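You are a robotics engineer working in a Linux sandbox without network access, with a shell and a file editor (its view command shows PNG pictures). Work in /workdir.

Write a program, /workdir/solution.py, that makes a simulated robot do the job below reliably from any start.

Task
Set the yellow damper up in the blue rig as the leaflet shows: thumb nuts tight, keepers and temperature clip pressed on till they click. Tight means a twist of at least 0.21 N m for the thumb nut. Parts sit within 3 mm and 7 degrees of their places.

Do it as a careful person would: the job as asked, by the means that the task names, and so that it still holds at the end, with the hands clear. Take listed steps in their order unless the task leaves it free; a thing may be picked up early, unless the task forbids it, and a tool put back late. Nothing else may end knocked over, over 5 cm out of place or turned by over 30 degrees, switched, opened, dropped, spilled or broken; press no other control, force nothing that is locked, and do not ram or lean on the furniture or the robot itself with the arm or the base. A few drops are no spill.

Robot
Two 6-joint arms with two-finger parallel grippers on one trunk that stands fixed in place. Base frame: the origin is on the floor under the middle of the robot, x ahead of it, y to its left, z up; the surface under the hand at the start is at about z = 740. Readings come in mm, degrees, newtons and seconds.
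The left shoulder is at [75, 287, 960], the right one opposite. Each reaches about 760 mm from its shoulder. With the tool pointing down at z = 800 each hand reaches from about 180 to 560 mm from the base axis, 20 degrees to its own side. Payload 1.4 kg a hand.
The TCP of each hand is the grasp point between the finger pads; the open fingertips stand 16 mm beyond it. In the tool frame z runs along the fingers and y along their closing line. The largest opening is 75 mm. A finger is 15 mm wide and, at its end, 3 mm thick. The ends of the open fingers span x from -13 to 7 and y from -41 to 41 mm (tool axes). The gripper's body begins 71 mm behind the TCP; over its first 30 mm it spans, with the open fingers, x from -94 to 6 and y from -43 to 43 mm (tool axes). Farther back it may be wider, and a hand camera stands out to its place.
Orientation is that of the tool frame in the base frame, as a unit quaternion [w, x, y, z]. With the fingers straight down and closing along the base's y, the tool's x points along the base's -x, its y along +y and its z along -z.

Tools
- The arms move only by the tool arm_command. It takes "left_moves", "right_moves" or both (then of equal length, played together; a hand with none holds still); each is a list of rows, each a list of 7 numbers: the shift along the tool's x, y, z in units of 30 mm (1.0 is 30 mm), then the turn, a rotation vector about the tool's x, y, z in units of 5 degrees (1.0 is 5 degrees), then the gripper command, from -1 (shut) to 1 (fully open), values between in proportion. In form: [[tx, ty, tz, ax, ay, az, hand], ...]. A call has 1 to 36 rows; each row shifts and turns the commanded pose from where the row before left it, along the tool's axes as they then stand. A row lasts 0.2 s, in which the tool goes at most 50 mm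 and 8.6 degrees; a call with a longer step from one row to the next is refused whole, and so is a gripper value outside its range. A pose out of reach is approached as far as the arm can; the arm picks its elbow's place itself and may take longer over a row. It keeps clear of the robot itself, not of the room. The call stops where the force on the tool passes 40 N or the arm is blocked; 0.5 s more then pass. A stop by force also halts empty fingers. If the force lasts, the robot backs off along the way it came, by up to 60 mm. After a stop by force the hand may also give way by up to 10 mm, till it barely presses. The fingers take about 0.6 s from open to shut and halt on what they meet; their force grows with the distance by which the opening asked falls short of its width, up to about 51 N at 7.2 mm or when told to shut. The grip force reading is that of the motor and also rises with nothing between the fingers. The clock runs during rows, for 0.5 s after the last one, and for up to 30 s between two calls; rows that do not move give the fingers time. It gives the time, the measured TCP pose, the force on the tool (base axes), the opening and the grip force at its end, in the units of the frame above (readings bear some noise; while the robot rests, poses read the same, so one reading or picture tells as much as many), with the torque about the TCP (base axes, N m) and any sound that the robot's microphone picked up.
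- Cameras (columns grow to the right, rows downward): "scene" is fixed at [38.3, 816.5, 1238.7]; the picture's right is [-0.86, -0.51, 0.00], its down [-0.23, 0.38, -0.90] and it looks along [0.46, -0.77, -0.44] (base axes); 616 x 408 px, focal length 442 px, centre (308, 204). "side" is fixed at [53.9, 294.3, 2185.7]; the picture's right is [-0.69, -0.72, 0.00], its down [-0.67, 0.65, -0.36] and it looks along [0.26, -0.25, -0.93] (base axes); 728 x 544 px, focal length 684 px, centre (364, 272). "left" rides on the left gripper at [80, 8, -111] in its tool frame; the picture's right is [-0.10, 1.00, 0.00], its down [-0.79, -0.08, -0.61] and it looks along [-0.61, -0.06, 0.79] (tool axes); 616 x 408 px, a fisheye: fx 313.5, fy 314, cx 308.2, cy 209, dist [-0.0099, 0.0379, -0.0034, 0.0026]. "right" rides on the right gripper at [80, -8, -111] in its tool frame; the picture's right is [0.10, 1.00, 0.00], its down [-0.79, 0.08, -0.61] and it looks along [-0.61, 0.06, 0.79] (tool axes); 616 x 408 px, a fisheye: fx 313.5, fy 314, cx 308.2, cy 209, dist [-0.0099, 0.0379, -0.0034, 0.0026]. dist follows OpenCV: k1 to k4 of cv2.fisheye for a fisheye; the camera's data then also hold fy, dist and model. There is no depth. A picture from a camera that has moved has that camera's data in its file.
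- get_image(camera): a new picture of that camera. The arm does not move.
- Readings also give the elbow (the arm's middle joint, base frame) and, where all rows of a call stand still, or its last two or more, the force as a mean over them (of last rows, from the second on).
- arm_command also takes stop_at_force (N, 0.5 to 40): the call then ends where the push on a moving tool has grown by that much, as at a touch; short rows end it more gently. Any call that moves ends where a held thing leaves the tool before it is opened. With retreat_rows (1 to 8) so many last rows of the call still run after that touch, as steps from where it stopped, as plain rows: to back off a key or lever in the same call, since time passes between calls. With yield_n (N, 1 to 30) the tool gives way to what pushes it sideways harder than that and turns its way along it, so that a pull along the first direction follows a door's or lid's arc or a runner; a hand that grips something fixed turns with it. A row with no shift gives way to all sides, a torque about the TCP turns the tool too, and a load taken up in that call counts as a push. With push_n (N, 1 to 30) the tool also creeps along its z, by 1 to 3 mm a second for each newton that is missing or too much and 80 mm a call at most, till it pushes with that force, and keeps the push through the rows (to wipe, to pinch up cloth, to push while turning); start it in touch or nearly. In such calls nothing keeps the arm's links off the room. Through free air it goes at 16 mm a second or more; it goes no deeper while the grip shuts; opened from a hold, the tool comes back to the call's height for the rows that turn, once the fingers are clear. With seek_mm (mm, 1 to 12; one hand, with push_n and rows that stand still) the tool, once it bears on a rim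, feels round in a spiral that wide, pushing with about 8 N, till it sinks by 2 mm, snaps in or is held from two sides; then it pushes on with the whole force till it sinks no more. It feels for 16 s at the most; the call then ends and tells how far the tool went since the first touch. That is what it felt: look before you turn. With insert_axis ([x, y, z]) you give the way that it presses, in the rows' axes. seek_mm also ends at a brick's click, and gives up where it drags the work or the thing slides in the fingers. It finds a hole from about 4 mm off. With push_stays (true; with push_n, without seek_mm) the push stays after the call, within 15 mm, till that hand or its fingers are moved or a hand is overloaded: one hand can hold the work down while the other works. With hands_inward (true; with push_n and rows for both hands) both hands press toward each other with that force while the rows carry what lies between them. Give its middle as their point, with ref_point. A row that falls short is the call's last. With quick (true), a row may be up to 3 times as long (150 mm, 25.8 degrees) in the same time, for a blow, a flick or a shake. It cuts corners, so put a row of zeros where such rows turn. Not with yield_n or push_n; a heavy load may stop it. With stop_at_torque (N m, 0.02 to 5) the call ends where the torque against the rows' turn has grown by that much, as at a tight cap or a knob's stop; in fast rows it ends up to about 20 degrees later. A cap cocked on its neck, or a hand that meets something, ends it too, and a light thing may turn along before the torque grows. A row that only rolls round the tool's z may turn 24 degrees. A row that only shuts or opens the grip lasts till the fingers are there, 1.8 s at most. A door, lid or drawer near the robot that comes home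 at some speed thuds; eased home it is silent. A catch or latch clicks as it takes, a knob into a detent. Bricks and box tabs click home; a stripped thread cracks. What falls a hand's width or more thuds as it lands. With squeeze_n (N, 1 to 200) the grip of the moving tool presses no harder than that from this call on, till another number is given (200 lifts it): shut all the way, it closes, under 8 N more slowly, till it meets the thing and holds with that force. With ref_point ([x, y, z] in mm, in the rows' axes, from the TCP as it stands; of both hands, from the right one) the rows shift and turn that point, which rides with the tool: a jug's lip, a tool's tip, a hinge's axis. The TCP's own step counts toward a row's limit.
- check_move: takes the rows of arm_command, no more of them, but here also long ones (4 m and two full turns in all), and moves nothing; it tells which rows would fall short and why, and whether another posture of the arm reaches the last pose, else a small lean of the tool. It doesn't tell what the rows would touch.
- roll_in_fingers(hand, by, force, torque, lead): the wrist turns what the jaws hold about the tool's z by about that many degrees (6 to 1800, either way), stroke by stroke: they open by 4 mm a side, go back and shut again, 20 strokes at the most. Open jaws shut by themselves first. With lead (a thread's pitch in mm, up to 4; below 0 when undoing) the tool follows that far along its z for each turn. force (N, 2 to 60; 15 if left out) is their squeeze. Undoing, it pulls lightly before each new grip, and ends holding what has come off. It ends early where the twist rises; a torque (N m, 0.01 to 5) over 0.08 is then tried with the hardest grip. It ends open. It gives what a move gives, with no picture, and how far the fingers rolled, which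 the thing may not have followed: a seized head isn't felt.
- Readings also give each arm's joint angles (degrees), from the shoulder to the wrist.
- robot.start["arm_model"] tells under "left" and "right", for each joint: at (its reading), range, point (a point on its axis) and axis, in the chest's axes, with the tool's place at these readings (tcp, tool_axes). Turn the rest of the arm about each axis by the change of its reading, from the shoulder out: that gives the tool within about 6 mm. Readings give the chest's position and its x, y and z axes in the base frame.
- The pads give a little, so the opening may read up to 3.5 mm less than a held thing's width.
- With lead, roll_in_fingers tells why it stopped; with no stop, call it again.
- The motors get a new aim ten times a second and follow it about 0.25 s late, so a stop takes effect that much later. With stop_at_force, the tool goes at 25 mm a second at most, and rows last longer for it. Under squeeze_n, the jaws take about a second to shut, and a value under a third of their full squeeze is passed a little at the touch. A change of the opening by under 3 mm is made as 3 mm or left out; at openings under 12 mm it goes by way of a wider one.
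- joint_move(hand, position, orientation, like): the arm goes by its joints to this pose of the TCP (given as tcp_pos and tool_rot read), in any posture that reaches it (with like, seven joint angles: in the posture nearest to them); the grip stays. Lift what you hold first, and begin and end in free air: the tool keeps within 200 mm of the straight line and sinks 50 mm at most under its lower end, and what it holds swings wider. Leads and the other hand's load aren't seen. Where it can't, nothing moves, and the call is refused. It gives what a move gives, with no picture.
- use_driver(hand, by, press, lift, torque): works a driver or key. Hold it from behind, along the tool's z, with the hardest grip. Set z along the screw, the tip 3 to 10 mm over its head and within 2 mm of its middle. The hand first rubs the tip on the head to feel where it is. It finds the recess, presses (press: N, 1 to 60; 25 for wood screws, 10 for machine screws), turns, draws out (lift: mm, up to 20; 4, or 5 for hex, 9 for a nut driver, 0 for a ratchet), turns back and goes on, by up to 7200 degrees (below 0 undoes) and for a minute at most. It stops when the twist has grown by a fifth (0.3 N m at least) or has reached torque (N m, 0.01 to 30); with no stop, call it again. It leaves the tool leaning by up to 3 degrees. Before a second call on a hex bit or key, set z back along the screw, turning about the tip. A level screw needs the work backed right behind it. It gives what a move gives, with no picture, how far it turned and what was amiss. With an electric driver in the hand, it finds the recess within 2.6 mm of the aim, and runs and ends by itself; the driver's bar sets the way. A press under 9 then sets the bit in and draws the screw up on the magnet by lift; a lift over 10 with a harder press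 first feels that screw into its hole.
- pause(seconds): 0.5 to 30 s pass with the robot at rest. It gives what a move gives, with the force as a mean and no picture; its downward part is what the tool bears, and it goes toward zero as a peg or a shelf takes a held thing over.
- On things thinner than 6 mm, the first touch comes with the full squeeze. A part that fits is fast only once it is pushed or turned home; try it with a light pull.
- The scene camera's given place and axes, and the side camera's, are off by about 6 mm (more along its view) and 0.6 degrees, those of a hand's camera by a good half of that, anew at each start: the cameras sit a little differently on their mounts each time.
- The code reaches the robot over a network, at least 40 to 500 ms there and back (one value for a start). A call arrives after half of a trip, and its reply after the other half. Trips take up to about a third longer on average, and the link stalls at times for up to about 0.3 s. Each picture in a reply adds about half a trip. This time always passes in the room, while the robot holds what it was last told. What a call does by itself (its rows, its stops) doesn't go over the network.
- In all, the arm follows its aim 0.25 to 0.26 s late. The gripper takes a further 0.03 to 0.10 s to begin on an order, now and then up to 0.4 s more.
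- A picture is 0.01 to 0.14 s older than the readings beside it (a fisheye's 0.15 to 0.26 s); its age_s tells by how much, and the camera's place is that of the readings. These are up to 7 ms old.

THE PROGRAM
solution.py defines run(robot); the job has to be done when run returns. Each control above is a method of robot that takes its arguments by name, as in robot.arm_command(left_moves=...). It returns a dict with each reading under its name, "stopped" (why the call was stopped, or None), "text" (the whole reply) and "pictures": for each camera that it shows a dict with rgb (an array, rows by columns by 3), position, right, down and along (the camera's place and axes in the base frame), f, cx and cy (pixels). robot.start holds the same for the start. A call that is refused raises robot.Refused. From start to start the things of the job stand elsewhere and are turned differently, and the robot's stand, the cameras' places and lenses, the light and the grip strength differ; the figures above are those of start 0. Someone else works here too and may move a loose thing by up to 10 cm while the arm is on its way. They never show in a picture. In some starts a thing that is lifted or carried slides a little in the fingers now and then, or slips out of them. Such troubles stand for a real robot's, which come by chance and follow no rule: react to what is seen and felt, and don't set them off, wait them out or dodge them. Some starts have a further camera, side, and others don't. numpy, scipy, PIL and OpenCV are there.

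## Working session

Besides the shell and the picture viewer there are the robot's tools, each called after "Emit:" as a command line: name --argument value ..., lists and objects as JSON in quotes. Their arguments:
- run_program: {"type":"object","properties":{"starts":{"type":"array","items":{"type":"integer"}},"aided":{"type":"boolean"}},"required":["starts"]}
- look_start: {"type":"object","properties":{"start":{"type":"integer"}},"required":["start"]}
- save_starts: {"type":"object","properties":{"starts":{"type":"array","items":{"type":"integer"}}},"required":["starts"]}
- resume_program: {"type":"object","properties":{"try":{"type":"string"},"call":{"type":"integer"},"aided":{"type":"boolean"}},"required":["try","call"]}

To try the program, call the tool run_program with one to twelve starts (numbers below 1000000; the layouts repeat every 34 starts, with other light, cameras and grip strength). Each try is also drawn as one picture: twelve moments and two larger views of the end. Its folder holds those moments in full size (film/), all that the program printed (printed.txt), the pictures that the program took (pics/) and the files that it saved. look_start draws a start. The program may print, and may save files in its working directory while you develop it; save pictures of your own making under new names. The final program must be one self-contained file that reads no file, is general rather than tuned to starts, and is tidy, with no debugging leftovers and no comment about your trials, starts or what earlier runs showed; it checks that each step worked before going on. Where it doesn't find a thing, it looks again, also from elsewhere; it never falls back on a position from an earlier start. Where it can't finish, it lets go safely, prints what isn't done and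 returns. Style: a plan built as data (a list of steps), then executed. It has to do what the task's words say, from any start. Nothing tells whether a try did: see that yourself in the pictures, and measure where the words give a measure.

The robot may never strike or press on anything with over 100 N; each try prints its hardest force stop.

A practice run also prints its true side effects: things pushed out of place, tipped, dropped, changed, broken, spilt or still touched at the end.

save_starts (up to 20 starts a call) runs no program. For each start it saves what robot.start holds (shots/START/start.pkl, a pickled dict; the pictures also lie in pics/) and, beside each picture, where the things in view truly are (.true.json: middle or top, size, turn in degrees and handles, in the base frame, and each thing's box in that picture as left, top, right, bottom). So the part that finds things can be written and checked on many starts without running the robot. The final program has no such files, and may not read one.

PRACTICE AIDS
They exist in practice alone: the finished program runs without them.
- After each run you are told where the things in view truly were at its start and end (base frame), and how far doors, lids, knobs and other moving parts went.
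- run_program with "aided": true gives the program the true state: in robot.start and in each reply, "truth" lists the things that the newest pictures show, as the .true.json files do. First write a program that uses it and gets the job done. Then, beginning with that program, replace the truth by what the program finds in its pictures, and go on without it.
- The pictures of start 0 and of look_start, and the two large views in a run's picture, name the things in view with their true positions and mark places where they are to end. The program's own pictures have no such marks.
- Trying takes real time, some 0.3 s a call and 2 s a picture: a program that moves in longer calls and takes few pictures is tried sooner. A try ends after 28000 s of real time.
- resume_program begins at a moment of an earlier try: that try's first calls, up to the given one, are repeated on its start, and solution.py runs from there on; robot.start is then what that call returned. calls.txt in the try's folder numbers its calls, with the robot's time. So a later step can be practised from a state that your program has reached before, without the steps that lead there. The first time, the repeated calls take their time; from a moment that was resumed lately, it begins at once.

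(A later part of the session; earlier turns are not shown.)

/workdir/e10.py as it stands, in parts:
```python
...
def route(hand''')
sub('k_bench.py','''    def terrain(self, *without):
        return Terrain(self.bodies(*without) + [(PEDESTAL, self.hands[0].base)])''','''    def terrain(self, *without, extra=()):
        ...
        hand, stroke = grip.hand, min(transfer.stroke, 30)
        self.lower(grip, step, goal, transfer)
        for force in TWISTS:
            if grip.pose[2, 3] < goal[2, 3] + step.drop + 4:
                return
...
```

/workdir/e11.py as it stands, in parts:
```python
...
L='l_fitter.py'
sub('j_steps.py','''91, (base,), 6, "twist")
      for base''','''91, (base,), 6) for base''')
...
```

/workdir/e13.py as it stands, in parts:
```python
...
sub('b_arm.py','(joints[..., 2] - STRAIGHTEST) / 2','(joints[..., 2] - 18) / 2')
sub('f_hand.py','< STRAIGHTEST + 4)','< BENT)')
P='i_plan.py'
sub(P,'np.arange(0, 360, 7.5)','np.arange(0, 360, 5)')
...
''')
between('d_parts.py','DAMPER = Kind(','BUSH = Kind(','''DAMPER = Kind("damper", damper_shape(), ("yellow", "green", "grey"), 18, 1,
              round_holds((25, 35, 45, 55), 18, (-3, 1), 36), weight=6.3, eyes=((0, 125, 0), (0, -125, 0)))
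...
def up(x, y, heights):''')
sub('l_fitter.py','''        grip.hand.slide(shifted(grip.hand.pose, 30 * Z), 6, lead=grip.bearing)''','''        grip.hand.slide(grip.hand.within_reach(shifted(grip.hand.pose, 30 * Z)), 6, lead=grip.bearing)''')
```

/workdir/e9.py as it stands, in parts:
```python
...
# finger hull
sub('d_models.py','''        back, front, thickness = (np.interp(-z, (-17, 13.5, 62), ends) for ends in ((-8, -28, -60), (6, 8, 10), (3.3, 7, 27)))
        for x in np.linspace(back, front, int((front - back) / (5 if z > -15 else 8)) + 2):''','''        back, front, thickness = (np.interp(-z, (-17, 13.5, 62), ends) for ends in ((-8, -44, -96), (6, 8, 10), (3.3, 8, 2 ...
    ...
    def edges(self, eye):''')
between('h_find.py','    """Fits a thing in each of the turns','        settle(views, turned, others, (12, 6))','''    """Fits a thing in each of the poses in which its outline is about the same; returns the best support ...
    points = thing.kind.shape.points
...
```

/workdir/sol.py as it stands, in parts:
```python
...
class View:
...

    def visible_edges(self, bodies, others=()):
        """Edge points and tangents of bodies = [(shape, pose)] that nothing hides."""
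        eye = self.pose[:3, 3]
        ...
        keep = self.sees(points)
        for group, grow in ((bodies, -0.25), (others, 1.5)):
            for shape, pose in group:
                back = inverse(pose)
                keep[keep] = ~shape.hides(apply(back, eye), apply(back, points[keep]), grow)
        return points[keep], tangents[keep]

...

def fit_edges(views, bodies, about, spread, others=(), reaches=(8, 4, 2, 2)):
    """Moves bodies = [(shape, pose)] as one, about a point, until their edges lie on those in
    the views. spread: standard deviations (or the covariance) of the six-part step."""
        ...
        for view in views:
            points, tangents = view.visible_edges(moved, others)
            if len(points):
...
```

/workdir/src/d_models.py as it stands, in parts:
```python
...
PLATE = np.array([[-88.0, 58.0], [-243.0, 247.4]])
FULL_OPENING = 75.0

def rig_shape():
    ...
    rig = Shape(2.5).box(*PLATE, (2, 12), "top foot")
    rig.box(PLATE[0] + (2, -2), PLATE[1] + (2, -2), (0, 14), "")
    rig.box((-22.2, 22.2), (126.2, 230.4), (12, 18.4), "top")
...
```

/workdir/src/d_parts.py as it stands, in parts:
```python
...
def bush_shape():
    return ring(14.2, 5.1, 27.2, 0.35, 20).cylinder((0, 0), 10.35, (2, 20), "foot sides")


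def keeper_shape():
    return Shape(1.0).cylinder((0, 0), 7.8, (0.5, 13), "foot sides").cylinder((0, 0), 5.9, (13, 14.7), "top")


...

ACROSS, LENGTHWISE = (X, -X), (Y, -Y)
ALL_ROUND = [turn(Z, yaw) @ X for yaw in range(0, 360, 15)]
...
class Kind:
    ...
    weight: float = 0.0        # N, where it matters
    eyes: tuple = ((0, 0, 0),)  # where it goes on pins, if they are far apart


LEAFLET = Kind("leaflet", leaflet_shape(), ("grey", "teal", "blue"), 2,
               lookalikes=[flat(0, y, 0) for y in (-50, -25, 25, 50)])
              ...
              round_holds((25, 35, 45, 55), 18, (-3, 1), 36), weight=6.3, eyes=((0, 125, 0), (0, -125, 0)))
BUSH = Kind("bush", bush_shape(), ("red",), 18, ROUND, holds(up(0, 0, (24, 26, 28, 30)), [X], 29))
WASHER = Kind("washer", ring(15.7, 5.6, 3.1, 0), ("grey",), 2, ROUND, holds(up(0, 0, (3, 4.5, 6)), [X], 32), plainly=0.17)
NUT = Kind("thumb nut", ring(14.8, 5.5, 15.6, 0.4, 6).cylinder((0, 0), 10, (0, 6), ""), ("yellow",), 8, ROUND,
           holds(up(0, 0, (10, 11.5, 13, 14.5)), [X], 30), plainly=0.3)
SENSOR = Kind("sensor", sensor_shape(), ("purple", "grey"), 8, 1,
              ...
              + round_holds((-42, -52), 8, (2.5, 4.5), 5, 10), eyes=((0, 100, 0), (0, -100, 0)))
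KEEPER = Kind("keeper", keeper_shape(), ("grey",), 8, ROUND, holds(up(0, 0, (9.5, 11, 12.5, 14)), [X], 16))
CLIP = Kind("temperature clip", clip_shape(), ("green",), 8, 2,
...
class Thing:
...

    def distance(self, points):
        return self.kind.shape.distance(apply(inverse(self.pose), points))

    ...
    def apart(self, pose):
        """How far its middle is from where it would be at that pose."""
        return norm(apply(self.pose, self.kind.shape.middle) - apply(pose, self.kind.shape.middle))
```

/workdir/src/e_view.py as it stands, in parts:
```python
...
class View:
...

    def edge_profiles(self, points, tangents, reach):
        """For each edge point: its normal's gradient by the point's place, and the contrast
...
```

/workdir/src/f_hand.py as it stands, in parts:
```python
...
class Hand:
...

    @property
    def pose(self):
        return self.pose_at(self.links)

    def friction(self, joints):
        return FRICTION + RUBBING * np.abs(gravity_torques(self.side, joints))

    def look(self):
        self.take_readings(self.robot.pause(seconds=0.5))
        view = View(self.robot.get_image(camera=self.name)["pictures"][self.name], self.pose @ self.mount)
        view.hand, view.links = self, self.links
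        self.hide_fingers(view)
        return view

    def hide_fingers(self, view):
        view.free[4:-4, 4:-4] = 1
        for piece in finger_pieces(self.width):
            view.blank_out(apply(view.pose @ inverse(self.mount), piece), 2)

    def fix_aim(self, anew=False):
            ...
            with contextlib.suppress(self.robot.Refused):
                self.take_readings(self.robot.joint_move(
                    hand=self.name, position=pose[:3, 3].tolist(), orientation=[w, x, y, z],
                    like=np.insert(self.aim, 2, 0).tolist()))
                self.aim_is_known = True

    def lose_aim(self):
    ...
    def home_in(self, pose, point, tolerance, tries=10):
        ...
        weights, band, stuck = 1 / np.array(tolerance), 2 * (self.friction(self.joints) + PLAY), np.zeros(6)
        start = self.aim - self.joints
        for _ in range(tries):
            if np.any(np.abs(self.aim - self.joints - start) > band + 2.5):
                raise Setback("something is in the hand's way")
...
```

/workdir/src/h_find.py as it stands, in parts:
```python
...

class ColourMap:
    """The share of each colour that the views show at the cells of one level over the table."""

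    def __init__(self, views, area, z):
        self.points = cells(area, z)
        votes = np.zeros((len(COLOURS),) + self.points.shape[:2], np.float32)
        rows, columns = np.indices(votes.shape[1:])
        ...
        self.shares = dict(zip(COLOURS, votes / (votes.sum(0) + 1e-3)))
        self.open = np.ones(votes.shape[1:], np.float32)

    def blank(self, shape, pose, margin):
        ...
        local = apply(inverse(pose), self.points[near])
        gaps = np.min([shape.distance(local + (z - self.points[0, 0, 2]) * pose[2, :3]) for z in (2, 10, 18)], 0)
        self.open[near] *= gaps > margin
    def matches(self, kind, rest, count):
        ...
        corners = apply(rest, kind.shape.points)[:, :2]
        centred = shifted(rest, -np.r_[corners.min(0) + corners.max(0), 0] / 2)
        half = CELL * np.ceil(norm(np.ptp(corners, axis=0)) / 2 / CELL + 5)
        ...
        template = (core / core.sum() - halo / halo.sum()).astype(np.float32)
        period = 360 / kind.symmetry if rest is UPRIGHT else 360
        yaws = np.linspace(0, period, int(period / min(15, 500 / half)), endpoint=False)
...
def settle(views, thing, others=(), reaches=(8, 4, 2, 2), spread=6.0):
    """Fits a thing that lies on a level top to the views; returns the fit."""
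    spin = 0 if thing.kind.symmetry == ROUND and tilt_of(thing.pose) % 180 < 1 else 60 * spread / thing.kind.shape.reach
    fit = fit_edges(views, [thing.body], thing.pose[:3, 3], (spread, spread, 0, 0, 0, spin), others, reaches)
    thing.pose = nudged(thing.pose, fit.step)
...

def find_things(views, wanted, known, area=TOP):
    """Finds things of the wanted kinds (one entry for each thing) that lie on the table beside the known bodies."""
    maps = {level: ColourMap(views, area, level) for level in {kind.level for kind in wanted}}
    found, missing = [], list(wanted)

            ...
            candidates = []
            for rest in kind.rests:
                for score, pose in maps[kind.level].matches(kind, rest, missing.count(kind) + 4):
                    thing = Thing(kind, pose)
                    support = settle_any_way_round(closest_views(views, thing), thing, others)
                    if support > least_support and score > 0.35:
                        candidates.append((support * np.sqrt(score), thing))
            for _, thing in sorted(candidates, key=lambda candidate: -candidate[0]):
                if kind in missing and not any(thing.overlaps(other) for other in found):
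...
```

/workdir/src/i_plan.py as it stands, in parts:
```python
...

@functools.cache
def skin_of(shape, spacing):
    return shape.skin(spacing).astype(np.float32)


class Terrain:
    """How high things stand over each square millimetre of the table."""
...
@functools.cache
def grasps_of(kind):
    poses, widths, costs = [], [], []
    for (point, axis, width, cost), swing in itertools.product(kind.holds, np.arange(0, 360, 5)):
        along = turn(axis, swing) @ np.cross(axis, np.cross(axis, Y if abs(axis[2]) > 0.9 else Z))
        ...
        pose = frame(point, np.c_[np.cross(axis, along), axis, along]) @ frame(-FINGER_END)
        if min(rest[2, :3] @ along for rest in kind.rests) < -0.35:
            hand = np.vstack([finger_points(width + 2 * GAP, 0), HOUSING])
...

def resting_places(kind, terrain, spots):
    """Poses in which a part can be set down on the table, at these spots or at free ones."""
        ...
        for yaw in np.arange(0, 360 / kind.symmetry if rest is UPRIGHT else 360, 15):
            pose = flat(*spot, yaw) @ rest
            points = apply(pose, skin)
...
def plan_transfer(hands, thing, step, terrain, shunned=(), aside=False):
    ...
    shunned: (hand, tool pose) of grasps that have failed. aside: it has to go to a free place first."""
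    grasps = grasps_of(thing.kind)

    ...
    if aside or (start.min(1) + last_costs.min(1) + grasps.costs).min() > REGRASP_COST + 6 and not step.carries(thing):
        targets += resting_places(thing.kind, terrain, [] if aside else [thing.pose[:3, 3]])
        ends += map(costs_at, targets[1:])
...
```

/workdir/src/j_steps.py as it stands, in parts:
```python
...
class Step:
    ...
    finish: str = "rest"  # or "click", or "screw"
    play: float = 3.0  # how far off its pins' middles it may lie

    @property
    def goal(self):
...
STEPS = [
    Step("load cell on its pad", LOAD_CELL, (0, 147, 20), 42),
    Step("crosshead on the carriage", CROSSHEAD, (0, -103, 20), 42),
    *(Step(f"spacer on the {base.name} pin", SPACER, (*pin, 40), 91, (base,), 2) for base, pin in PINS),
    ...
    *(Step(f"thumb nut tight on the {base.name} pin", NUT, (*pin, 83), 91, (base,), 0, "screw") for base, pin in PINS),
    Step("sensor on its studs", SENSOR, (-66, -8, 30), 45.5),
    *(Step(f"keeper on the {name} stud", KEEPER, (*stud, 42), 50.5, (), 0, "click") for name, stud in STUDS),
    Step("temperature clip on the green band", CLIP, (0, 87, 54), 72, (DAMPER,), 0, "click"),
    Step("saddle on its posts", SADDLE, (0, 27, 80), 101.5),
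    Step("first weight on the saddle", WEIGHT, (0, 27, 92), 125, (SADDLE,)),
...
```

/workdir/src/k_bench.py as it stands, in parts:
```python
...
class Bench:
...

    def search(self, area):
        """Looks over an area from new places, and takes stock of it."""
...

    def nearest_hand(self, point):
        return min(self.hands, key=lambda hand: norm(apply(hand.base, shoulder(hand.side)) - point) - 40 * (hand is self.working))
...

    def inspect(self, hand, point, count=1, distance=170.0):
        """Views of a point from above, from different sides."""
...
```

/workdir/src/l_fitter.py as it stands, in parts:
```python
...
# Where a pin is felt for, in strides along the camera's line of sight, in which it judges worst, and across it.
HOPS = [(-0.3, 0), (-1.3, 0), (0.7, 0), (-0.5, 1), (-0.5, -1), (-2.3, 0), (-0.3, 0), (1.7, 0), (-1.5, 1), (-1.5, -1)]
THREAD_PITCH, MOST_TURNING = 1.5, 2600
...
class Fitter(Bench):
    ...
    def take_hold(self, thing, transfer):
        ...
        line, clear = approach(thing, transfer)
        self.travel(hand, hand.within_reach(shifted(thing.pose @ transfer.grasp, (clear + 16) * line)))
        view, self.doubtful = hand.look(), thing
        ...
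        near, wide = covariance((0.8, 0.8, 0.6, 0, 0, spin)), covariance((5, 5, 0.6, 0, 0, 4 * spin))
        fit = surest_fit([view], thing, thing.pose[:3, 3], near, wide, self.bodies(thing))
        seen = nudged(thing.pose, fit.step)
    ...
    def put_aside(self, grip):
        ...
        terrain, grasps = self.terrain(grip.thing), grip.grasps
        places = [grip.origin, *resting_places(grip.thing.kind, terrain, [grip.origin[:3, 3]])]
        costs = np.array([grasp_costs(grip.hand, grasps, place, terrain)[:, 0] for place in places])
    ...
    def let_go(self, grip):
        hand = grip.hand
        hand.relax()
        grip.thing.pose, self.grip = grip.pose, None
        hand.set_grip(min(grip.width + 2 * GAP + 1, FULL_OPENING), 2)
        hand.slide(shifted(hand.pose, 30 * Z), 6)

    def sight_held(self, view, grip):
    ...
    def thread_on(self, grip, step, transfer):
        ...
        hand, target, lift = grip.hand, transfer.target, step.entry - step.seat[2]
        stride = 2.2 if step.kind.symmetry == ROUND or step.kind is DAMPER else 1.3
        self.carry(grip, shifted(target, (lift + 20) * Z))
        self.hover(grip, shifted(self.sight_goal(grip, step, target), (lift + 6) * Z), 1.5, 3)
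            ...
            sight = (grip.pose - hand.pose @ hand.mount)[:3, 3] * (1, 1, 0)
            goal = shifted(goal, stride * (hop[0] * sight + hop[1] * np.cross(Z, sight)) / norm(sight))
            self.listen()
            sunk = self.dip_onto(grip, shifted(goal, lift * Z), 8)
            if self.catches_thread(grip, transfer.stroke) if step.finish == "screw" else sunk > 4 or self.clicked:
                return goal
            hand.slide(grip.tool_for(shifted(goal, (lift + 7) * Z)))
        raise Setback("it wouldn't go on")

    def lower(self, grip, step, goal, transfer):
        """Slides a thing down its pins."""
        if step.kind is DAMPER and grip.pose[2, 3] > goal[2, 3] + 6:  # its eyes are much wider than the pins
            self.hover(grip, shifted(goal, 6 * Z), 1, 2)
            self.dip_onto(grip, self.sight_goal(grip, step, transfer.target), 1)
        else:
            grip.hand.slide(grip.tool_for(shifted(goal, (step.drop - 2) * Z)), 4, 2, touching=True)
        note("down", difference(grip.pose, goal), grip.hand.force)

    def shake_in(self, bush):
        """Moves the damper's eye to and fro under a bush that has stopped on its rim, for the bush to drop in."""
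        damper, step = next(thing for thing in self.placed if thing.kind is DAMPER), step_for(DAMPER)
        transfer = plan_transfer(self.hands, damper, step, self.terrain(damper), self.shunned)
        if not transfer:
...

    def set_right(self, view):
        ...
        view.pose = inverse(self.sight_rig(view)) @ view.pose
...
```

```bash
cd /workdir; ./cl.sh 043_start58 319 336 110; sed -n 1,58p src/c_shape.py; ls runs/043_start58/pics | awk -F_ '{print $1}' | head -3; ls runs/043_start58/pics | sed -n 100,110p; head -3 runs/043_start58/calls.txt | cut -c1-200
```

```text
319 joint_move 650.8 left [176.9, 558.0, 967.0] F[0.9, -0.4, -0.7] T[0.0, -0.03, -0.05] w39.4 {} 
320 ac 658.9 left [611.5, -62.1, 860.8] F[-6.2, 2.8, -0.2] T[0.04, 0.0, 0.05] w26.2 {'left': 36} 
321 ac 660.7 left [598.8, -77.3, 799.2] F[0.2, 0.1, 1.3] T[0.03, 0.03, 0.05] w26.2 {'left': 5} 
322 pause 662.0 right [178.5, -550.6, 958.2] F[1.5, -2.9, 0.4] T[-0.01, 0.02, -0.02] w39.2 {'seconds': 0.5} 
324 ac 664.2 left [616.4, -80.0, 798.2] F[-7.5, 3.6, 0.8] T[-0.03, 0.0, -0.04] w26.2 {'left': 5} 
325 ac 666.0 left [617.6, -78.7, 797.7] F[-2.9, 1.2, 0.6] T[-0.01, -0.02, -0.01] w26.2 {'left': 5} 
326 ac 667.8 left [617.0, -79.3, 798.0] F[-2.3, 0.0, 1.0] T[0.04, -0.08, -0.02] w26.2 {'left': 5} 
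327 ac 669.6 left [615.0, -77.9, 795.5] F[-2.3, 2.9, -0.1] T[0.0, -0.08, 0.01] w26.2 {'left': 5} 
328 ac 671.4 left [615.9, -83.1, 783.8] F[-6.5, 4.8, 1.6] T[-0.01, -0.05, 0.02] w26.2 {'left': 5} 
329 ac 673.2 left [618.9, -85.0, 786.1] F[-3.4, 1.2, 1.7] T[-0.02, 0.02, -0.01] w26.2 {'left': 5} 
330 ac 674.9 left [617.8, -85.3, 783.8] F[2.7, -1.4, 0.3] T[0.03, -0.01, -0.03] w26.2 {'left': 5} 
331 ac 676.3 left [616.6, -85.3, 784.0] F[-3.5, 1.0, 1.6] T[-0.04, -0.03, -0.02] w0.0 {'left': 2} 
332 ac 678.1 left [617.1, -85.1, 783.7] F[-0.1, 0.5, 1.6] T[-0.02, -0.02, -0.03] w25.9 {'left': 3} 
333 ac 679.5 left [617.1, -83.5, 784.0] F[-4.3, 2.5, 0.6] T[0.0, -0.05, 0.01] w25.9 {'left': 3} 
334 ac 680.9 left [617.1, -83.6, 784.1] F[-3.7, 2.4, 0.5] T[-0.01, 0.0, -0.04] w25.9 {'left': 3} 
335 ac 682.9 left [616.5, -83.1, 807.4] F[-0.9, 0.0, -1.3] T[-0.03, -0.04, 0.0] w25.9 {'left': 6} 
336 joint_move 684.0 left [616.6, -82.8, 808.8] F[1.2, 0.3, -1.3] T[-0.03, -0.03, 0.0] w25.9 {} 
# ---------------------------------------------------------------- shapes

class Shape:
    """Boxes and cylinders, with the edges of them that show in a picture."""

    def __init__(self, spacing=2.0):
        self.spacing = spacing
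        self.boxes, self.cylinders, self.outlines = [], [], []
        self.points, self.tangents = np.zeros((0, 3)), np.zeros((0, 3))

    def _add(self, points, tangents):
        self.points = np.vstack([self.points, points])
        self.tangents = np.vstack([self.tangents, np.broadcast_to(tangents, points.shape)])
        return self

    def _along(self, length):
        count = max(2, int(length / self.spacing))
        return (np.arange(count) + 0.5) / count

    def line(self, start, end):
        start, span = np.array(start, float), np.subtract(end, start)
        return self._add(start + self._along(norm(span))[:, None] * span, span / norm(span))

    def path(self, corners):
        for start, end in zip(corners, corners[1:]):
            self.line(start, end)
        return self

    def rectangle(self, xs, ys, z):
        return self.path([(xs[i], ys[j], z) for i, j in ((0, 0), (1, 0), (1, 1), (0, 1), (0, 0))])

    def circle(self, centre, radius, axis=2):
        angles = 2 * np.pi * self._along(max(2 * np.pi * radius, 12 * self.spacing))[:, None]
        u, v = np.eye(3)[(axis + 1) % 3], np.eye(3)[(axis + 2) % 3]
        return self._add(centre + radius * (u * np.cos(angles) + v * np.sin(angles)),
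                         v * np.cos(angles) - u * np.sin(angles))

    def box(self, xs, ys, zs, edges="top sides"):
        self.boxes.append(np.array([xs, ys, zs], float).T)
        if "top" in edges:
            self.rectangle(xs, ys, zs[1])
        if "foot" in edges:
            self.rectangle(xs, ys, zs[0])
        if "sides" in edges:
            for x, y in itertools.product(xs, ys):
                self.line((x, y, zs[0]), (x, y, zs[1]))
        return self

    def cylinder(self, centre, radius, span, edges="top sides", axis=2):
        """centre: the two coordinates across the axis; span: the two ends along it."""
        foot, top = (np.insert(np.array(centre, float), axis, end) for end in span)
        self.cylinders.append((foot, radius, span[1] - span[0], axis))
        if "top" in edges:
            self.circle(top, radius, axis)
        if "foot" in edges:
            self.circle(foot, radius, axis)
        if "sides" in edges:
            self.outlines.append((foot + self._along(span[1] - span[0])[:, None] * (top - foot),
000
000
000
1083_left.png
1088_left.json
1088_left.png
1092_left.json
1092_left.png
1096_left.json
1096_left.png
113_right.json
113_right.png
118_right.json
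118_right.png
1 0.9 s joint_move
2 5.1 s arm_command
3 6.1 s joint_move
```

```bash
cd /workdir; python - <<'E'
from ed import *
sub('e_view.py','''    def visible_edges(self, bodies, others=()):
        """Edge points and tangents of bodies = [(shape, pose)] that nothing hides."""''','''    def visible_edges(self, bodies, others=(), behind=None):
        """Edge points and tangents of bodies = [(shape, pose)] that nothing hides.
        behind: only those that this further body would hide."""''')
sub('e_view.py','''        for group, grow in ((bodies, -0.25), (others, 1.5)):
            for shape, pose in group:
                back = inverse(pose)
                keep[keep] = ~shape.hides(apply(back, eye), apply(back, points[keep]), grow)
''','''        for group, grow, hidden in (([behind] if behind else [], -1.2, True), (bodies, -0.25, False), (others, 1.5, False)):
            for shape, pose in group:
                back = inverse(pose)
                keep[keep] = shape.hides(apply(back, eye), apply(back, points[keep]), grow) == hidden
''')
sub('e_view.py','others=(), reaches=(8, 4, 2, 2)):\n    """Moves bodies','others=(), reaches=(8, 4, 2, 2), behind=None):\n    """Moves bodies')
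sub('e_view.py','view.visible_edges(moved, others)','view.visible_edges(moved, others, behind)')
E
./build.sh; cat > t_s0.py <<'E'
from bm import *
from cz import views_of,mk
NEXT={0:2,1:3,4:5,5:7,6:8,7:9,8:10,11:12,15:16,16:17,12:14}
def s0(b,views,thing):
    near=[x for x in b.bodies(thing)]
    f=fit_edges(views,near,thing.pose[:3,3],(.6,.6,.3,0,0,0),(),(3,2),thing.body);return f.support,f.count
out=[]
for d in sorted(glob.glob('runs/'+sys.argv[1])):
    R_=views_of(d[5:]);
    for i in range(18):
        if not os.path.exists(d+'/c%d.pkl'%(i+1)): break
        b=rest(d+'/c%d.pkl'%(i+1));n=G.spy.n
        views=[mk(r) for r in R_ if r['tag']=='after' and r['n']==n]
        if not views: continue
        th=b.placed[-1];t=Thing(th.kind,th.pose);b.placed.pop();sup=[]
        sol.note=lambda *a:sup.append(a[3].support)
        b.sight_on_pins(views,t,STEPS[i]);out.append((d[-2:],i,1,sup[-1],*s0(b,views,t)));b.placed.append(th)
        if i in NEXT:
            st=STEPS[NEXT[i]];t=Thing(st.kind,b.goal_on_bases(st,st.goal));b.sight_on_pins(views,t,st);out.append((d[-2:],NEXT[i],0,sup[-1],*s0(b,views,t)))
pickle.dump(out,open(sys.argv[2],'wb'))
E
(python t_s0.py '043_start[34]*' /tmp/s0a.pkl; python t_s0.py '043_start6*' /tmp/s0c.pkl) & python t_s0.py '043_start5*' /tmp/s0b.pkl; wait; python - <<'E'
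import pickle,numpy as np
from sol import STEPS
o=sum([pickle.load(open('/tmp/s0%s.pkl'%c,'rb')) for c in 'abc'],[])
for k in dict.fromkeys(s.kind.name for s in STEPS):
    for pos in (1,0):
        r=np.array([x[3:] for x in o if STEPS[x[1]].kind.name==k and x[2]==pos])
        if len(r): print('%-16s'%k,pos,len(r),'S1 %.2f-%.2f S0 %.2f-%.2f n %d-%d diff %.2f..%.2f'%(r[:,0].min(),r[:,0].max(),r[:,1].min(),r[:,1].max(),r[:,2].min(),r[:,2].max(),(r[:,0]-r[:,1]).min(),(r[:,0]-r[:,1]).max()))
E
```

```text
load cell        1 12 S1 0.63-0.82 S0 0.04-0.19 n 75-218 diff 0.53..0.70
crosshead        1 12 S1 0.69-0.85 S0 0.03-0.18 n 82-228 diff 0.62..0.77
spacer           1 24 S1 0.41-0.65 S0 0.03-0.41 n 14-41 diff 0.24..0.58
spacer           0 24 S1 0.12-0.52 S0 0.00-0.90 n 0-138 diff -0.63..0.44
damper           1 12 S1 0.45-0.70 S0 0.08-0.29 n 258-538 diff 0.32..0.56
bush             1 23 S1 0.47-0.63 S0 0.05-0.21 n 46-128 diff 0.32..0.52
bush             0 12 S1 0.22-0.58 S0 0.43-0.76 n 36-90 diff -0.46..0.06
washer           1 22 S1 0.43-0.69 S0 0.00-0.00 n 0-0 diff 0.43..0.69
washer           0 23 S1 0.14-0.53 S0 0.00-0.00 n 0-0 diff 0.14..0.53
thumb nut        1 20 S1 0.44-0.67 S0 0.06-0.30 n 54-108 diff 0.23..0.55
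thumb nut        0 22 S1 0.03-0.35 S0 0.00-0.68 n 0-148 diff -0.57..0.17
sensor           1 9 S1 0.53-0.70 S0 0.15-0.43 n 25-162 diff 0.16..0.45
keeper           1 17 S1 0.37-0.77 S0 0.03-0.28 n 46-96 diff 0.08..0.67
keeper           0 9 S1 0.00-0.41 S0 0.00-0.69 n 0-66 diff -0.57..0.18
temperature clip 1 7 S1 0.41-0.63 S0 0.03-0.12 n 27-63 diff 0.28..0.58
temperature clip 0 9 S1 0.10-0.30 S0 0.40-0.76 n 9-36 diff -0.52..-0.10
saddle           1 7 S1 0.53-0.64 S0 0.01-0.10 n 23-124 diff 0.47..0.62
weight           1 14 S1 0.44-0.72 S0 0.03-0.13 n 103-146 diff 0.39..0.67
weight           0 14 S1 0.11-0.54 S0 0.00-0.72 n 0-231 diff -0.49..0.54
```

```bash
cd /workdir; python - <<'E'
s=open('t_s0.py').read()
s=s.replace("return f.support,f.count","return f.support,f.count,col(views,thing,near)")
s=s.replace("out=[]","""def col(views,thing,others):
    L=[]
    for v in views:
        P=apply(thing.pose,skin_of(thing.kind.shape,2.0));P=P[v.sees(P)];eye=v.pose[:3,3]
        for sh,po in others:
            if len(P): P=P[~sh.hides(apply(inverse(po),eye),apply(inverse(po),P),-0.25)]
        if len(P): L+=list(sample(sort_colours(v),v.project(P)[None],cv2.INTER_NEAREST)[0])
    return np.isin(L,[list(COLOURS).index(c) for c in thing.kind.colours]).mean() if L else 0
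def mkv(r):
    v=mk(r);v.hand=type('H',(),dict(wood=r['wood']));return v
out=[]""").replace("views=[mk(r)","views=[mkv(r)")
open('t_s0.py','w').write(s)
E
(python t_s0.py '043_start[34]*' /tmp/s0a.pkl; python t_s0.py '043_start6*' /tmp/s0c.pkl) & python t_s0.py '043_start5*' /tmp/s0b.pkl; wait; python - <<'E'
import pickle,numpy as np
from sol import STEPS
o=sum([pickle.load(open('/tmp/s0%s.pkl'%c,'rb')) for c in 'abc'],[])
for k in dict.fromkeys(s.kind.name for s in STEPS):
    for pos in (1,0):
        r=np.array([x[3:] for x in o if STEPS[x[1]].kind.name==k and x[2]==pos])
        if len(r): print('%-16s'%k,pos,len(r),'col',np.percentile(r[:,3],[0,10,50,90,100]).round(2), '' if pos else [x.round(2).tolist() for x in r if x[0]>.3 and x[0]-x[1]>0])
print([x for x in o if x[2] and x[3]-x[4]<.25])
E
```

```text
load cell        1 12 col [0.7  0.73 0.94 0.98 0.98] 
crosshead        1 12 col [0.52 0.67 0.8  0.83 0.87] 
spacer           1 24 col [0.66 0.67 0.72 0.77 0.87] 
spacer           0 24 col [0.   0.   0.05 0.25 0.56] [[0.44, 0.0, 0.0, 0.0]]
damper           1 12 col [0.71 0.72 0.77 0.8  0.8 ] 
bush             1 23 col [0.86 0.91 0.94 0.97 0.98] 
bush             0 12 col [0.   0.   0.   0.   0.05] [[0.58, 0.52, 90.0, 0.0]]
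washer           1 22 col [0.83 0.87 0.91 0.94 1.  ] 
washer           0 23 col [0.01 0.03 0.09 0.19 0.27] [[0.32, 0.0, 0.0, 0.08], [0.34, 0.0, 0.0, 0.04], [0.48, 0.0, 0.0, 0.11], [0.36, 0.0, 0.0, 0.04], [0.36, 0.0, 0.0, 0.1], [0.33, 0.0, 0.0, 0.09], [0.52, 0.0, 0.0, 0.04], [0.39, 0.0, 0.0, 0.15], [0.53, 0.0, 0.0, 0.11], [0.36, 0.0, 0.0, 0.09], [0.32, 0.0, 0.0, 0.2], [0.43, 0.0, 0.0, 0.04], [0.52, 0.0, 0.0, 0.1], [0.35, 0.0, 0.0, 0.1], [0.43, 0.0, 0.0, 0.16]]
thumb nut        1 20 col [0.34 0.49 0.65 0.75 0.77] 
thumb nut        0 22 col [0.   0.   0.   0.1  0.25] []
sensor           1 9 col [0.87 0.87 0.95 0.97 0.97] 
keeper           1 17 col [0.68 0.7  0.76 0.85 0.87] 
keeper           0 9 col [0.   0.1  0.29 0.54 0.64] []
temperature clip 1 7 col [0.82 0.82 0.82 0.86 0.87] 
temperature clip 0 9 col [0.01 0.18 0.3  0.36 0.39] []
saddle           1 7 col [0.93 0.93 0.95 0.97 0.98] 
weight           1 14 col [0.91 0.91 0.97 1.   1.  ] 
weight           0 14 col [0.21 0.36 0.68 0.85 0.89] [[0.54, 0.0, 0.0, 0.56]]
[('36', 10, 1, 0.5381820172700011, 0.29250824833697764, 62, np.float64(0.5772913816689467)), ('46', 9, 1, 0.5035635399408461, 0.27092275495033225, 64, np.float64(0.681704260651629)), ('50', 2, 1, 0.6477246231220523, 0.40862245919010975, 16, np.float64(0.8712121212121212)), ('50', 11, 1, 0.582635579972252, 0.3722885660813123, 72, np.float64(0.8663780663780664)), ('55', 11, 1, 0.532873408723242, 0.3775313540260513, 110, np.float64(0.9051237516283109)), ('55', 13, 1, 0.3655825223716471, 0.2810582283679134, 61, np.float64(0.717948717948718))]
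```

```bash
cd /workdir; cat > e14.py <<'E'
from ed import *
# --- hand
sub('f_hand.py','''                self.take_readings(self.robot.joint_move(
                    hand=self.name, position=pose[:3, 3].tolist(), orientation=[w, x, y, z],
                    like=np.insert(self.aim, 2, 0).tolist()))
                self.aim_is_known = True
''','''                reply = self.robot.joint_move(hand=self.name, position=pose[:3, 3].tolist(), orientation=[w, x, y, z],
                                              like=np.insert(self.aim, 2, 0).tolist())
                self.take_readings(reply)
                self.aim_is_known = True
                if reply["stopped"]:
                    self.lose_aim()
                    raise Setback(reply["stopped"])
''')
sub('f_hand.py','''        start = self.aim - self.joints
        for _ in range(tries):
            if np.any(np.abs(self.aim - self.joints - start) > band + 2.5):''','''        start, wander = self.aim - self.joints, max(9 - self.joints[2] / 5, 0)  # a straight elbow wanders
        for _ in range(tries):
            if np.any(np.abs(self.aim - self.joints - start) > band + 3.5 + wander):''')
# --- parts
sub('d_models.py','''FULL_OPENING = 75.0''','''PLATE_TOP = 14.0
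FULL_OPENING = 75.0''')
sub('d_models.py','(2, -2), (0, 14), "")','(2, -2), (0, PLATE_TOP), "")')
sub('d_parts.py','''    return ring(14.2, 5.1, 27.2, 0.35, 20).cylinder((0, 0), 10.35, (2, 20), "foot sides")
''','''    return ring(14.2, 5.1, 27.2, 0.35, 20).cylinder((0, 0), 10.35, (2, 20), "foot sides").circle((0, 0, 0), 5.1)


def nut_shape():
    return ring(14.8, 5.5, 15.6, 0.4, 6).cylinder((0, 0), 10, (0, 6), "").circle((0, 0, 0), 5.5)
''')
sub('d_parts.py','''    return Shape(1.0).cylinder((0, 0), 7.8, (0.5, 13), "foot sides").cylinder((0, 0), 5.9, (13, 14.7), "top")
''','''    shape = Shape(1.0).cylinder((0, 0), 7.8, (0.5, 13), "foot sides").cylinder((0, 0), 5.9, (13, 14.7), "top")
    return shape.circle((0, 0, 0), 3.2)
''')
sub('d_parts.py','''ACROSS, LENGTHWISE =''','''def toppled(height, lying, lean=90):
    """The poses of a round part upside down and on its side. lying: the height of its origin there."""
    return frame(height * Z, turn(X, 180)), frame((0, height / 2, lying), turn(X, lean))


ACROSS, LENGTHWISE =''')
sub('d_parts.py','''where it goes on pins, if they are far apart
''','''where it goes on pins, if they are far apart
    tumbles: tuple = ()        # further poses in which it can lie after a fall
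    rescues: list = field(default_factory=list)  # further holds by which to stand it up again
''')
sub('d_parts.py','''holds(up(0, 0, (24, 26, 28, 30)), [X], 29))''','''holds(up(0, 0, (24, 26, 28, 30)), [X], 29),
            tumbles=toppled(27.2, 9.7, 78), rescues=holds(up(0, 0, (6, 2)), [X], 21))''')
sub('d_parts.py','''NUT = Kind("thumb nut", ring(14.8, 5.5, 15.6, 0.4, 6).cylinder((0, 0), 10, (0, 6), ""), ("yellow",), 8, ROUND,
           holds(up(0, 0, (10, 11.5, 13, 14.5)), [X], 30), plainly=0.3)''','''NUT = Kind("thumb nut", nut_shape(), ("yellow",), 8, ROUND, holds(up(0, 0, (10, 11.5, 13, 14.5)), [X], 30), plainly=0.3,
           tumbles=toppled(15.6, 14.8), rescues=holds(up(0, 0, (5, 3.5)), [X], 30))''')
sub('d_parts.py','''holds(up(0, 0, (9.5, 11, 12.5, 14)), [X], 16))''','''holds(up(0, 0, (9.5, 11, 12.5, 14)), [X], 16),
              tumbles=toppled(14.7, 7.8), rescues=holds([(0, y, z) for z in (2, 12.5) for y in (-4.5, 4.5)], [X], 16))''')
sub('d_parts.py','''    def distance(self, points):
        return self.kind''','''    @property
    def middle(self):
        return apply(self.pose, self.kind.shape.middle)

    @property
    def tumbled(self):
        return bool(self.kind.tumbles and tilt_of(self.pose) > 45)

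    @property
    def rests(self):
        return self.kind.rests + self.kind.tumbles * self.tumbled

    @property
    def turns(self):
        """Whether a turn about the upright makes a difference to it."""
        return self.kind.symmetry != ROUND or abs(self.pose[2, 2]) < 0.9

    def distance(self, points):
        return self.kind''')
sub('d_parts.py','norm(apply(self.pose, self.kind.shape.middle) - apply','norm(self.middle - apply')
# --- finding
sub('h_find.py','''class ColourMap:
    """The share of each colour that the views show at the cells of one level over the table."""

    def __init__(self, views, area, z):
        self.points = cells(area, z)
''','''def colour_share(views, thing, others):
    """How much of a thing has its own colours in the views."""
    labels = []
    for view in views:
        points = view.unhidden(apply(thing.pose, skin_of(thing.kind.shape, 2.0)), others)
        if len(points):
            labels.extend(sample(sort_colours(view), view.project(points)[None], cv2.INTER_NEAREST)[0])
    return np.isin(labels, [list(COLOURS).index(colour) for colour in thing.kind.colours]).sum() / max(len(labels), 1)


class ColourMap:
    """The share of each colour that the views show at the cells of one level over the table or the rig's plate."""

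    def __init__(self, views, area, floor, level):
        self.points, self.floor = cells(area, floor + level), floor
''')
sub('h_find.py','''        self.open = np.ones(votes.shape[1:], np.float32)
''','''        self.open = np.float32((RIG.distance(cells(area, floor - 1.0)) < 0) | (floor == 0))
''')
sub('h_find.py','(z - self.points[0, 0, 2]) * pose[2, :3])','(self.floor + z - self.points[0, 0, 2]) * pose[2, :3])')
sub('h_find.py','centred = shifted(rest, -np.r_[corners.min(0) + corners.max(0), 0] / 2)','centred = shifted(rest, np.r_[-(corners.min(0) + corners.max(0)) / 2, self.floor])')
sub('h_find.py','period = 360 / kind.symmetry if rest is UPRIGHT else 360','period = kind.period(rest)')
sub('d_parts.py','''further holds by which to stand it up again
''','''further holds by which to stand it up again

    def period(self, rest):
        """After how many degrees about the upright it lies the same again."""
        return 360 / self.symmetry if abs(rest[2, 2]) > 0.9 else 360
''')
between('d_parts.py','    @property\n    def turns','    def distance','''    @property
    def spin(self):
        """The degrees about the upright that move its ends by 1 mm; 0 if no turn changes it."""
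        return 60 / self.kind.shape.reach * (self.kind.period(self.pose) > 360 / ROUND)

''')
sub('h_find.py','''    spin = 0 if thing.kind.symmetry == ROUND and tilt_of(thing.pose) % 180 < 1 else 60 * spread / thing.kind.shape.reach
    fit = fit_edges(views, [thing.body], thing.pose[:3, 3], (spread, spread, 0, 0, 0, spin), others, reaches)''',
'''    fit = fit_edges(views, [thing.body], thing.pose[:3, 3], spread * np.array([1, 1, 0, 0, 0, thing.spin]), others, reaches)''')
sub('h_find.py','''def find_things(views, wanted, known, area=TOP):
    """Finds things of the wanted kinds (one entry for each thing) that lie on the table beside the known bodies."""
    maps = {level: ColourMap(views, area, level) for level in {kind.level for kind in wanted}}
''','''def find_things(views, wanted, known, area, fallen=False):
    """Finds things of the wanted kinds (one entry for each thing) that lie on the table beside the known bodies.
    fallen: they may have tumbled over, or lie on the rig's plate."""
    floors = (0.0, PLATE_TOP)[:1 + fallen]
    maps = {key: ColourMap(views, area, *key) for key in itertools.product(floors, {kind.level for kind in wanted})}
''')
sub('h_find.py','''            for rest in kind.rests:
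                for score, pose in maps[kind.level].matches(kind, rest, missing.count(kind) + 4):
                    thing = Thing(kind, pose)
                    support = settle_any_way_round(closest_views(views, thing), thing, others)
                    if support > least_support and score > 0.35:
                        candidates.append((support * np.sqrt(score), thing))
''','''            for floor, rest in itertools.product(floors, kind.rests + kind.tumbles * fallen):
                for score, pose in maps[floor, kind.level].matches(kind, rest, missing.count(kind) + 4):
                    thing = Thing(kind, pose)
                    support = settle_any_way_round(closest_views(views, thing), thing, others)
                    if fallen: note("candidate", kind.name, thing.middle, tilt_of(thing.pose), yaw_of(thing.pose), float(score), support)
                    if support > least_support and score > 0.35:
                        candidates.append((support * np.sqrt(score), thing))
''')
between('e_view.py','    def visible_edges','    def edge_profiles','''    def hidden(self, points, bodies, grow):
        """Which of the points lie behind any of bodies = [(shape, pose)], grown by a margin."""
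        hidden = np.zeros(len(points), bool)
        for shape, pose in bodies:
            back = inverse(pose)
            hidden[~hidden] = shape.hides(apply(back, self.pose[:3, 3]), apply(back, points[~hidden]), grow)
        return hidden

    def unhidden(self, points, bodies):
        """Those of the points that are in the picture and not behind the bodies."""
        points = points[self.sees(points)]
        return points[~self.hidden(points, bodies, -0.25)]

    def visible_edges(self, bodies, others=(), behind=None):
        """Edge points and tangents of bodies that nothing hides. behind: only those that this body would hide."""
        eye = self.pose[:3, 3]
        found = [(shape.edges(apply(inverse(pose), eye)), pose) for shape, pose in bodies]
        points = np.vstack([apply(pose, edge[0]) for edge, pose in found])
        tangents = np.vstack([edge[1] @ pose[:3, :3].T for edge, pose in found])
        keep = self.sees(points)
        if behind:
            keep[keep] = self.hidden(points[keep], [behind], -1.2)
        for group, grow in ((bodies, -0.25), (others, 1.5)):
            keep[keep] = ~self.hidden(points[keep], group, grow)
        return points[keep], tangents[keep]

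''')
sub('i_plan.py','''@functools.cache
def skin_of(shape, spacing):
    return shape.skin(spacing).astype(np.float32)


''','')
open('src/c_shape.py','a').write('''@functools.cache
def skin_of(shape, spacing):
    return shape.skin(spacing).astype(np.float32)


''')
# --- planning
sub('i_plan.py','''def grasps_of(kind):
    poses, widths, costs = [], [], []
    for (point, axis, width, cost), swing in itertools.product(kind.holds, np.arange(0, 360, 5)):''','''def grasps_of(kind, tumbled):
    poses, widths, costs = [], [], []
    for (point, axis, width, cost), swing in itertools.product(kind.holds + kind.rescues * tumbled, np.arange(0, 360, 5)):''')
sub('i_plan.py','if min(rest[2, :3] @ along for rest in kind.rests) < -0.35:','if tumbled or min(rest[2, :3] @ along for rest in kind.rests) < -0.35:')
sub('i_plan.py','grasps_of(thing.kind)','grasps_of(thing.kind, thing.tumbled)')
between('i_plan.py','def resting_places','            pose = flat(*spot','''def resting_places(thing, terrain, spots):
    """Poses in which a thing can be set down on the table, at these spots or at free ones."""
    skin = skin_of(thing.kind.shape, 4.0)
    spots = [spot * (1, 1, 0) for spot in spots] + terrain.free_spots(min(thing.kind.shape.reach, 25) + 10, 8)
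    for spot, rest in itertools.product(spots, thing.rests):
        for yaw in np.arange(0, thing.kind.period(rest), 15):
''')
sub('i_plan.py','resting_places(thing.kind, terrain','resting_places(thing, terrain')
sub('l_fitter.py','resting_places(grip.thing.kind, terrain','resting_places(grip.thing, terrain')
sub('j_steps.py','''    play: float = 3.0  # how far off its pins' middles it may lie
''','''    play: float = 3.0  # how far off its pins' middles it may lie
    stride: float = 2.0  # how far apart the places are at which its pins are felt for
''')
sub('j_steps.py','(0, 147, 20), 42)','(0, 147, 20), 42, stride=1.3)')
sub('j_steps.py','(0, -103, 20), 42)','(0, -103, 20), 42, stride=1.3)')
sub('j_steps.py','(-66, -8, 30), 45.5)','(-66, -8, 30), 45.5, stride=1.3)')
sub('j_steps.py','50.5, (), 0, "click")','50.5, (), 0, "click", stride=1.2)')
sub('j_steps.py','(DAMPER,), 0, "click")','(DAMPER,), 0, "click", stride=1.3)')
sub('j_steps.py','(0, 27, 80), 101.5)','(0, 27, 80), 101.5, stride=1.3)')
# --- bench
between('k_bench.py','    def search(self, area):','    def nearest_hand','''    def search(self, area, fallen=None):
        """Looks over an area from new places, and takes stock of it. fallen: the kind of a part that may have fallen."""
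        area, views = np.clip(area, TOP[:, :1], TOP[:, 1:]), []
        counts = np.maximum(np.ptp(area, axis=1) // 170, 2).astype(int)
        xs, ys = (np.linspace(*span, 2 * count + 1)[1::2] for span, count in zip(area, counts))
        for column, y in enumerate(ys):
            for x in xs[::(-1) ** column]:
                point = np.array([x, y, 10]) + (20, 20, 0) * self.chance.uniform(-1, 1, 3)
                views += self.inspect(self.nearest_hand(point), point, distance=230)
        if views and fallen:
            self.loose += self.find_fallen(views, fallen, area)
        elif views:
            self.take_stock(views, area)

    def find_fallen(self, views, kind, area):
        """Looks closely at what may be a fallen part. Returns it in a list, if it is one."""
        for guess in find_things(views, [kind] * 3, self.bodies(), area, True):
            near = guess.middle[:2, None] + np.array([-30, 30]) * kind.shape.reach / 15
            views = self.inspect(self.nearest_hand(guess.middle), guess.middle, 3, 140 + kind.shape.reach, guess)
            note("closer", guess.middle, tilt_of(guess.pose), views)
            views = [self.set_right(view) for view in views]
            for thing in find_things(views, [kind], self.bodies(), near, True) if views else ():
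                note("found", thing.middle, tilt_of(thing.pose), colour_share(views, thing, self.bodies()))
                if colour_share(views, thing, self.bodies()) > 0.4:
                    return [thing]
        return []

''')
sub('k_bench.py','''    def inspect(self, hand, point, count=1, distance=170.0):''','''    def inspect(self, hand, point, count=1, distance=170.0, guess=None):''') if 0 else None
sub('k_bench.py',', 3, 140 + kind.shape.reach, guess)',', 3, 140 + kind.shape.reach)')
between('l_fitter.py','    def set_right','    def inspect_on_rig','')
s=open('src/k_bench.py').read().rstrip('\n')
open('src/k_bench.py','w').write(s+'''

    def set_right(self, view):
        """Corrects a view's pose by the rig that it shows."""
        view.pose = inverse(self.sight_rig(view)) @ view.pose
        return view


''')
# --- fitter
sub('l_fitter.py','''HOPS = [(-0.3, 0), (-1.3, 0), (0.7, 0), (-0.5, 1), (-0.5, -1), (-2.3, 0), (-0.3, 0), (1.7, 0), (-1.5, 1), (-1.5, -1)]''',
'''HOPS = [(-0.4, 0), (-1.4, 0), (0.6, 0), (-0.7, -1), (-0.7, 1), (-2.4, 0), (-0.6, 0), (1.6, 0),
        (-1.8, -1), (-1.8, 1), (0.4, -1), (0.4, 1), (-3.3, 0)]''')
sub('l_fitter.py','''        stride = 2.2 if step.kind.symmetry == ROUND or step.kind is DAMPER else 1.3
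''','')
sub('l_fitter.py','goal = shifted(goal, stride * (','goal = shifted(goal, step.stride * (')
sub('l_fitter.py','''            if self.catches_thread(grip, transfer.stroke) if step.finish == "screw" else sunk > 4 or self.clicked:
                return goal
''','''            entered = sunk > 4 and norm((grip.pose - goal)[:2, 3]) < step.play + 1.2
            if self.catches_thread(grip, transfer.stroke) if step.finish == "screw" else entered or self.clicked:
                return goal
''')
sub('l_fitter.py','''            hand.slide(grip.tool_for(shifted(goal, (lift + 7) * Z)))
''','''            hand.slide(shifted(hand.pose, (goal[2, 3] + lift + 7 - grip.pose[2, 3]) * Z))
''')
between('l_fitter.py','    def lower(','    def shake_in','''    def lower(self, grip, step, goal, transfer):
        """Slides a thing down its pins. The damper and the clip have so much play that they are set down by sight."""
        high = grip.pose[2, 3] - goal[2, 3]
        if step.kind is DAMPER and high > 6 or step.kind is CLIP and not self.clicked:
            self.hover(grip, shifted(goal, 6 * Z), 1, 2)
            self.dip_onto(grip, self.sight_goal(grip, step, transfer.target), 2)
        elif high > 4 or step.finish == "rest":
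            grip.hand.slide(grip.tool_for(shifted(goal, (step.drop - 2) * Z)), 4, 2, touching=True)
        note("down", difference(grip.pose, goal), grip.hand.force)
        if norm((grip.pose - goal)[:2, 3]) > 8:
            raise Setback("it has gone beside its pin")

''')
sub('l_fitter.py','''        hand = grip.hand
        if grip.pose[2, 3] > goal[2, 3] + 4:
            hand.slide(grip.tool_for(goal), 3, 2, touching=True)
        joints = hand.joints
        note("down", difference(grip.pose, goal), grip.hand.force)
''','''        self.lower(grip, step, goal, transfer)
        hand, joints = grip.hand, grip.hand.joints
''')
between('l_fitter.py','        self.travel(hand, hand.within_reach(shifted(thing.pose @ transfer.grasp, (clear','        fit = surest_fit([view], thing, thing.pose','''        over = hand.within_reach(shifted(thing.pose @ transfer.grasp, (clear + 16) * line))
        self.travel(hand, over)
        view, self.doubtful = hand.look(), thing
        if view.hidden(apply(thing.pose, kind.shape.points), self.bodies(thing), 1.5).mean() > 0.5:
            view = [view, *self.inspect(hand, thing.middle)][-1]
            self.travel(hand, over)
        near, wide = covariance((0.8, 0.8, 0.6, 0, 0, thing.spin)), covariance((5, 5, 0.6, 0, 0, 4 * thing.spin))
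''')
sub('l_fitter.py','''        return fits[best].support > 0.36
''','''        behind = fit_edges(views, others, thing.middle, (0.6, 0.6, 0.3, 0, 0, 0), (), (3, 2), thing.body)
        note("there", fits[best].support, behind.support, colour_share(views, thing, others))
        return fits[best].support > max(0.3, behind.support) and colour_share(views, thing, others) > 0.25
''')
sub('l_fitter.py','covariance((4, 4, 1, 0.5, 0.5, 2)), others)','covariance((4, 4, 1, 2, 3, 2)), others)')
E
python e14.py; tail -5 src/c_shape.py; grep -n "tilt_of" -A3 src/a_geom.py; python - <<'E'
from cz import *
r=views_of('043_start58')[-1];print([t for t in r['truth'] if t['name']=='eye bush'])
E
grep "STEP 6\|STEP 10" runs/043_start58/log.txt runs/043_start46/log.txt | cut -c1-260
```

```text
@functools.cache
def skin_of(shape, spacing):
    return shape.skin(spacing).astype(np.float32)


69:def tilt_of(pose):
70-    return np.degrees(np.arccos(np.clip(pose[2, 2], -1, 1)))
71-
72-
[{'name': 'eye bush', 'centre': [517.0, 224.0, 806.0], 'size': [29.0, 29.0, 27.0], 'yaw': 0.0, 'tilt': 0, 'foot_top_z': [793.0, 820.0]}, {'name': 'eye bush', 'centre': [671.0, -146.0, 753.0], 'size': [29.0, 29.0, 27.0], 'yaw': -116.0, 'tilt': 78, 'foot_top_z': [732.0, 773.0]}]
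runs/043_start58/log.txt:[1028 2030] STEP 6 FAILED cpu 73.26 [([517.0, 224.0, 806.0], 0.0, 0, [793.0, 820.0]), ([671.0, -146.0, 753.0], -116.0, 78, [732.0, 773.0])]
runs/043_start46/log.txt:[389 758] STEP 6 ok cpu 4.77 [([613.0, 225.0, 806.0], 12.0, 0, [793.0, 820.0]), ([615.0, -25.0, 806.0], 97.0, 0, [793.0, 820.0])]
runs/043_start46/log.txt:[932 1791] STEP 10 FAILED cpu 33.24 [([561.0, 210.0, 762.0], -44.0, 0, [754.0, 770.0]), ([613.0, 225.0, 831.0], -77.0, 0, [823.0, 839.0])]
```

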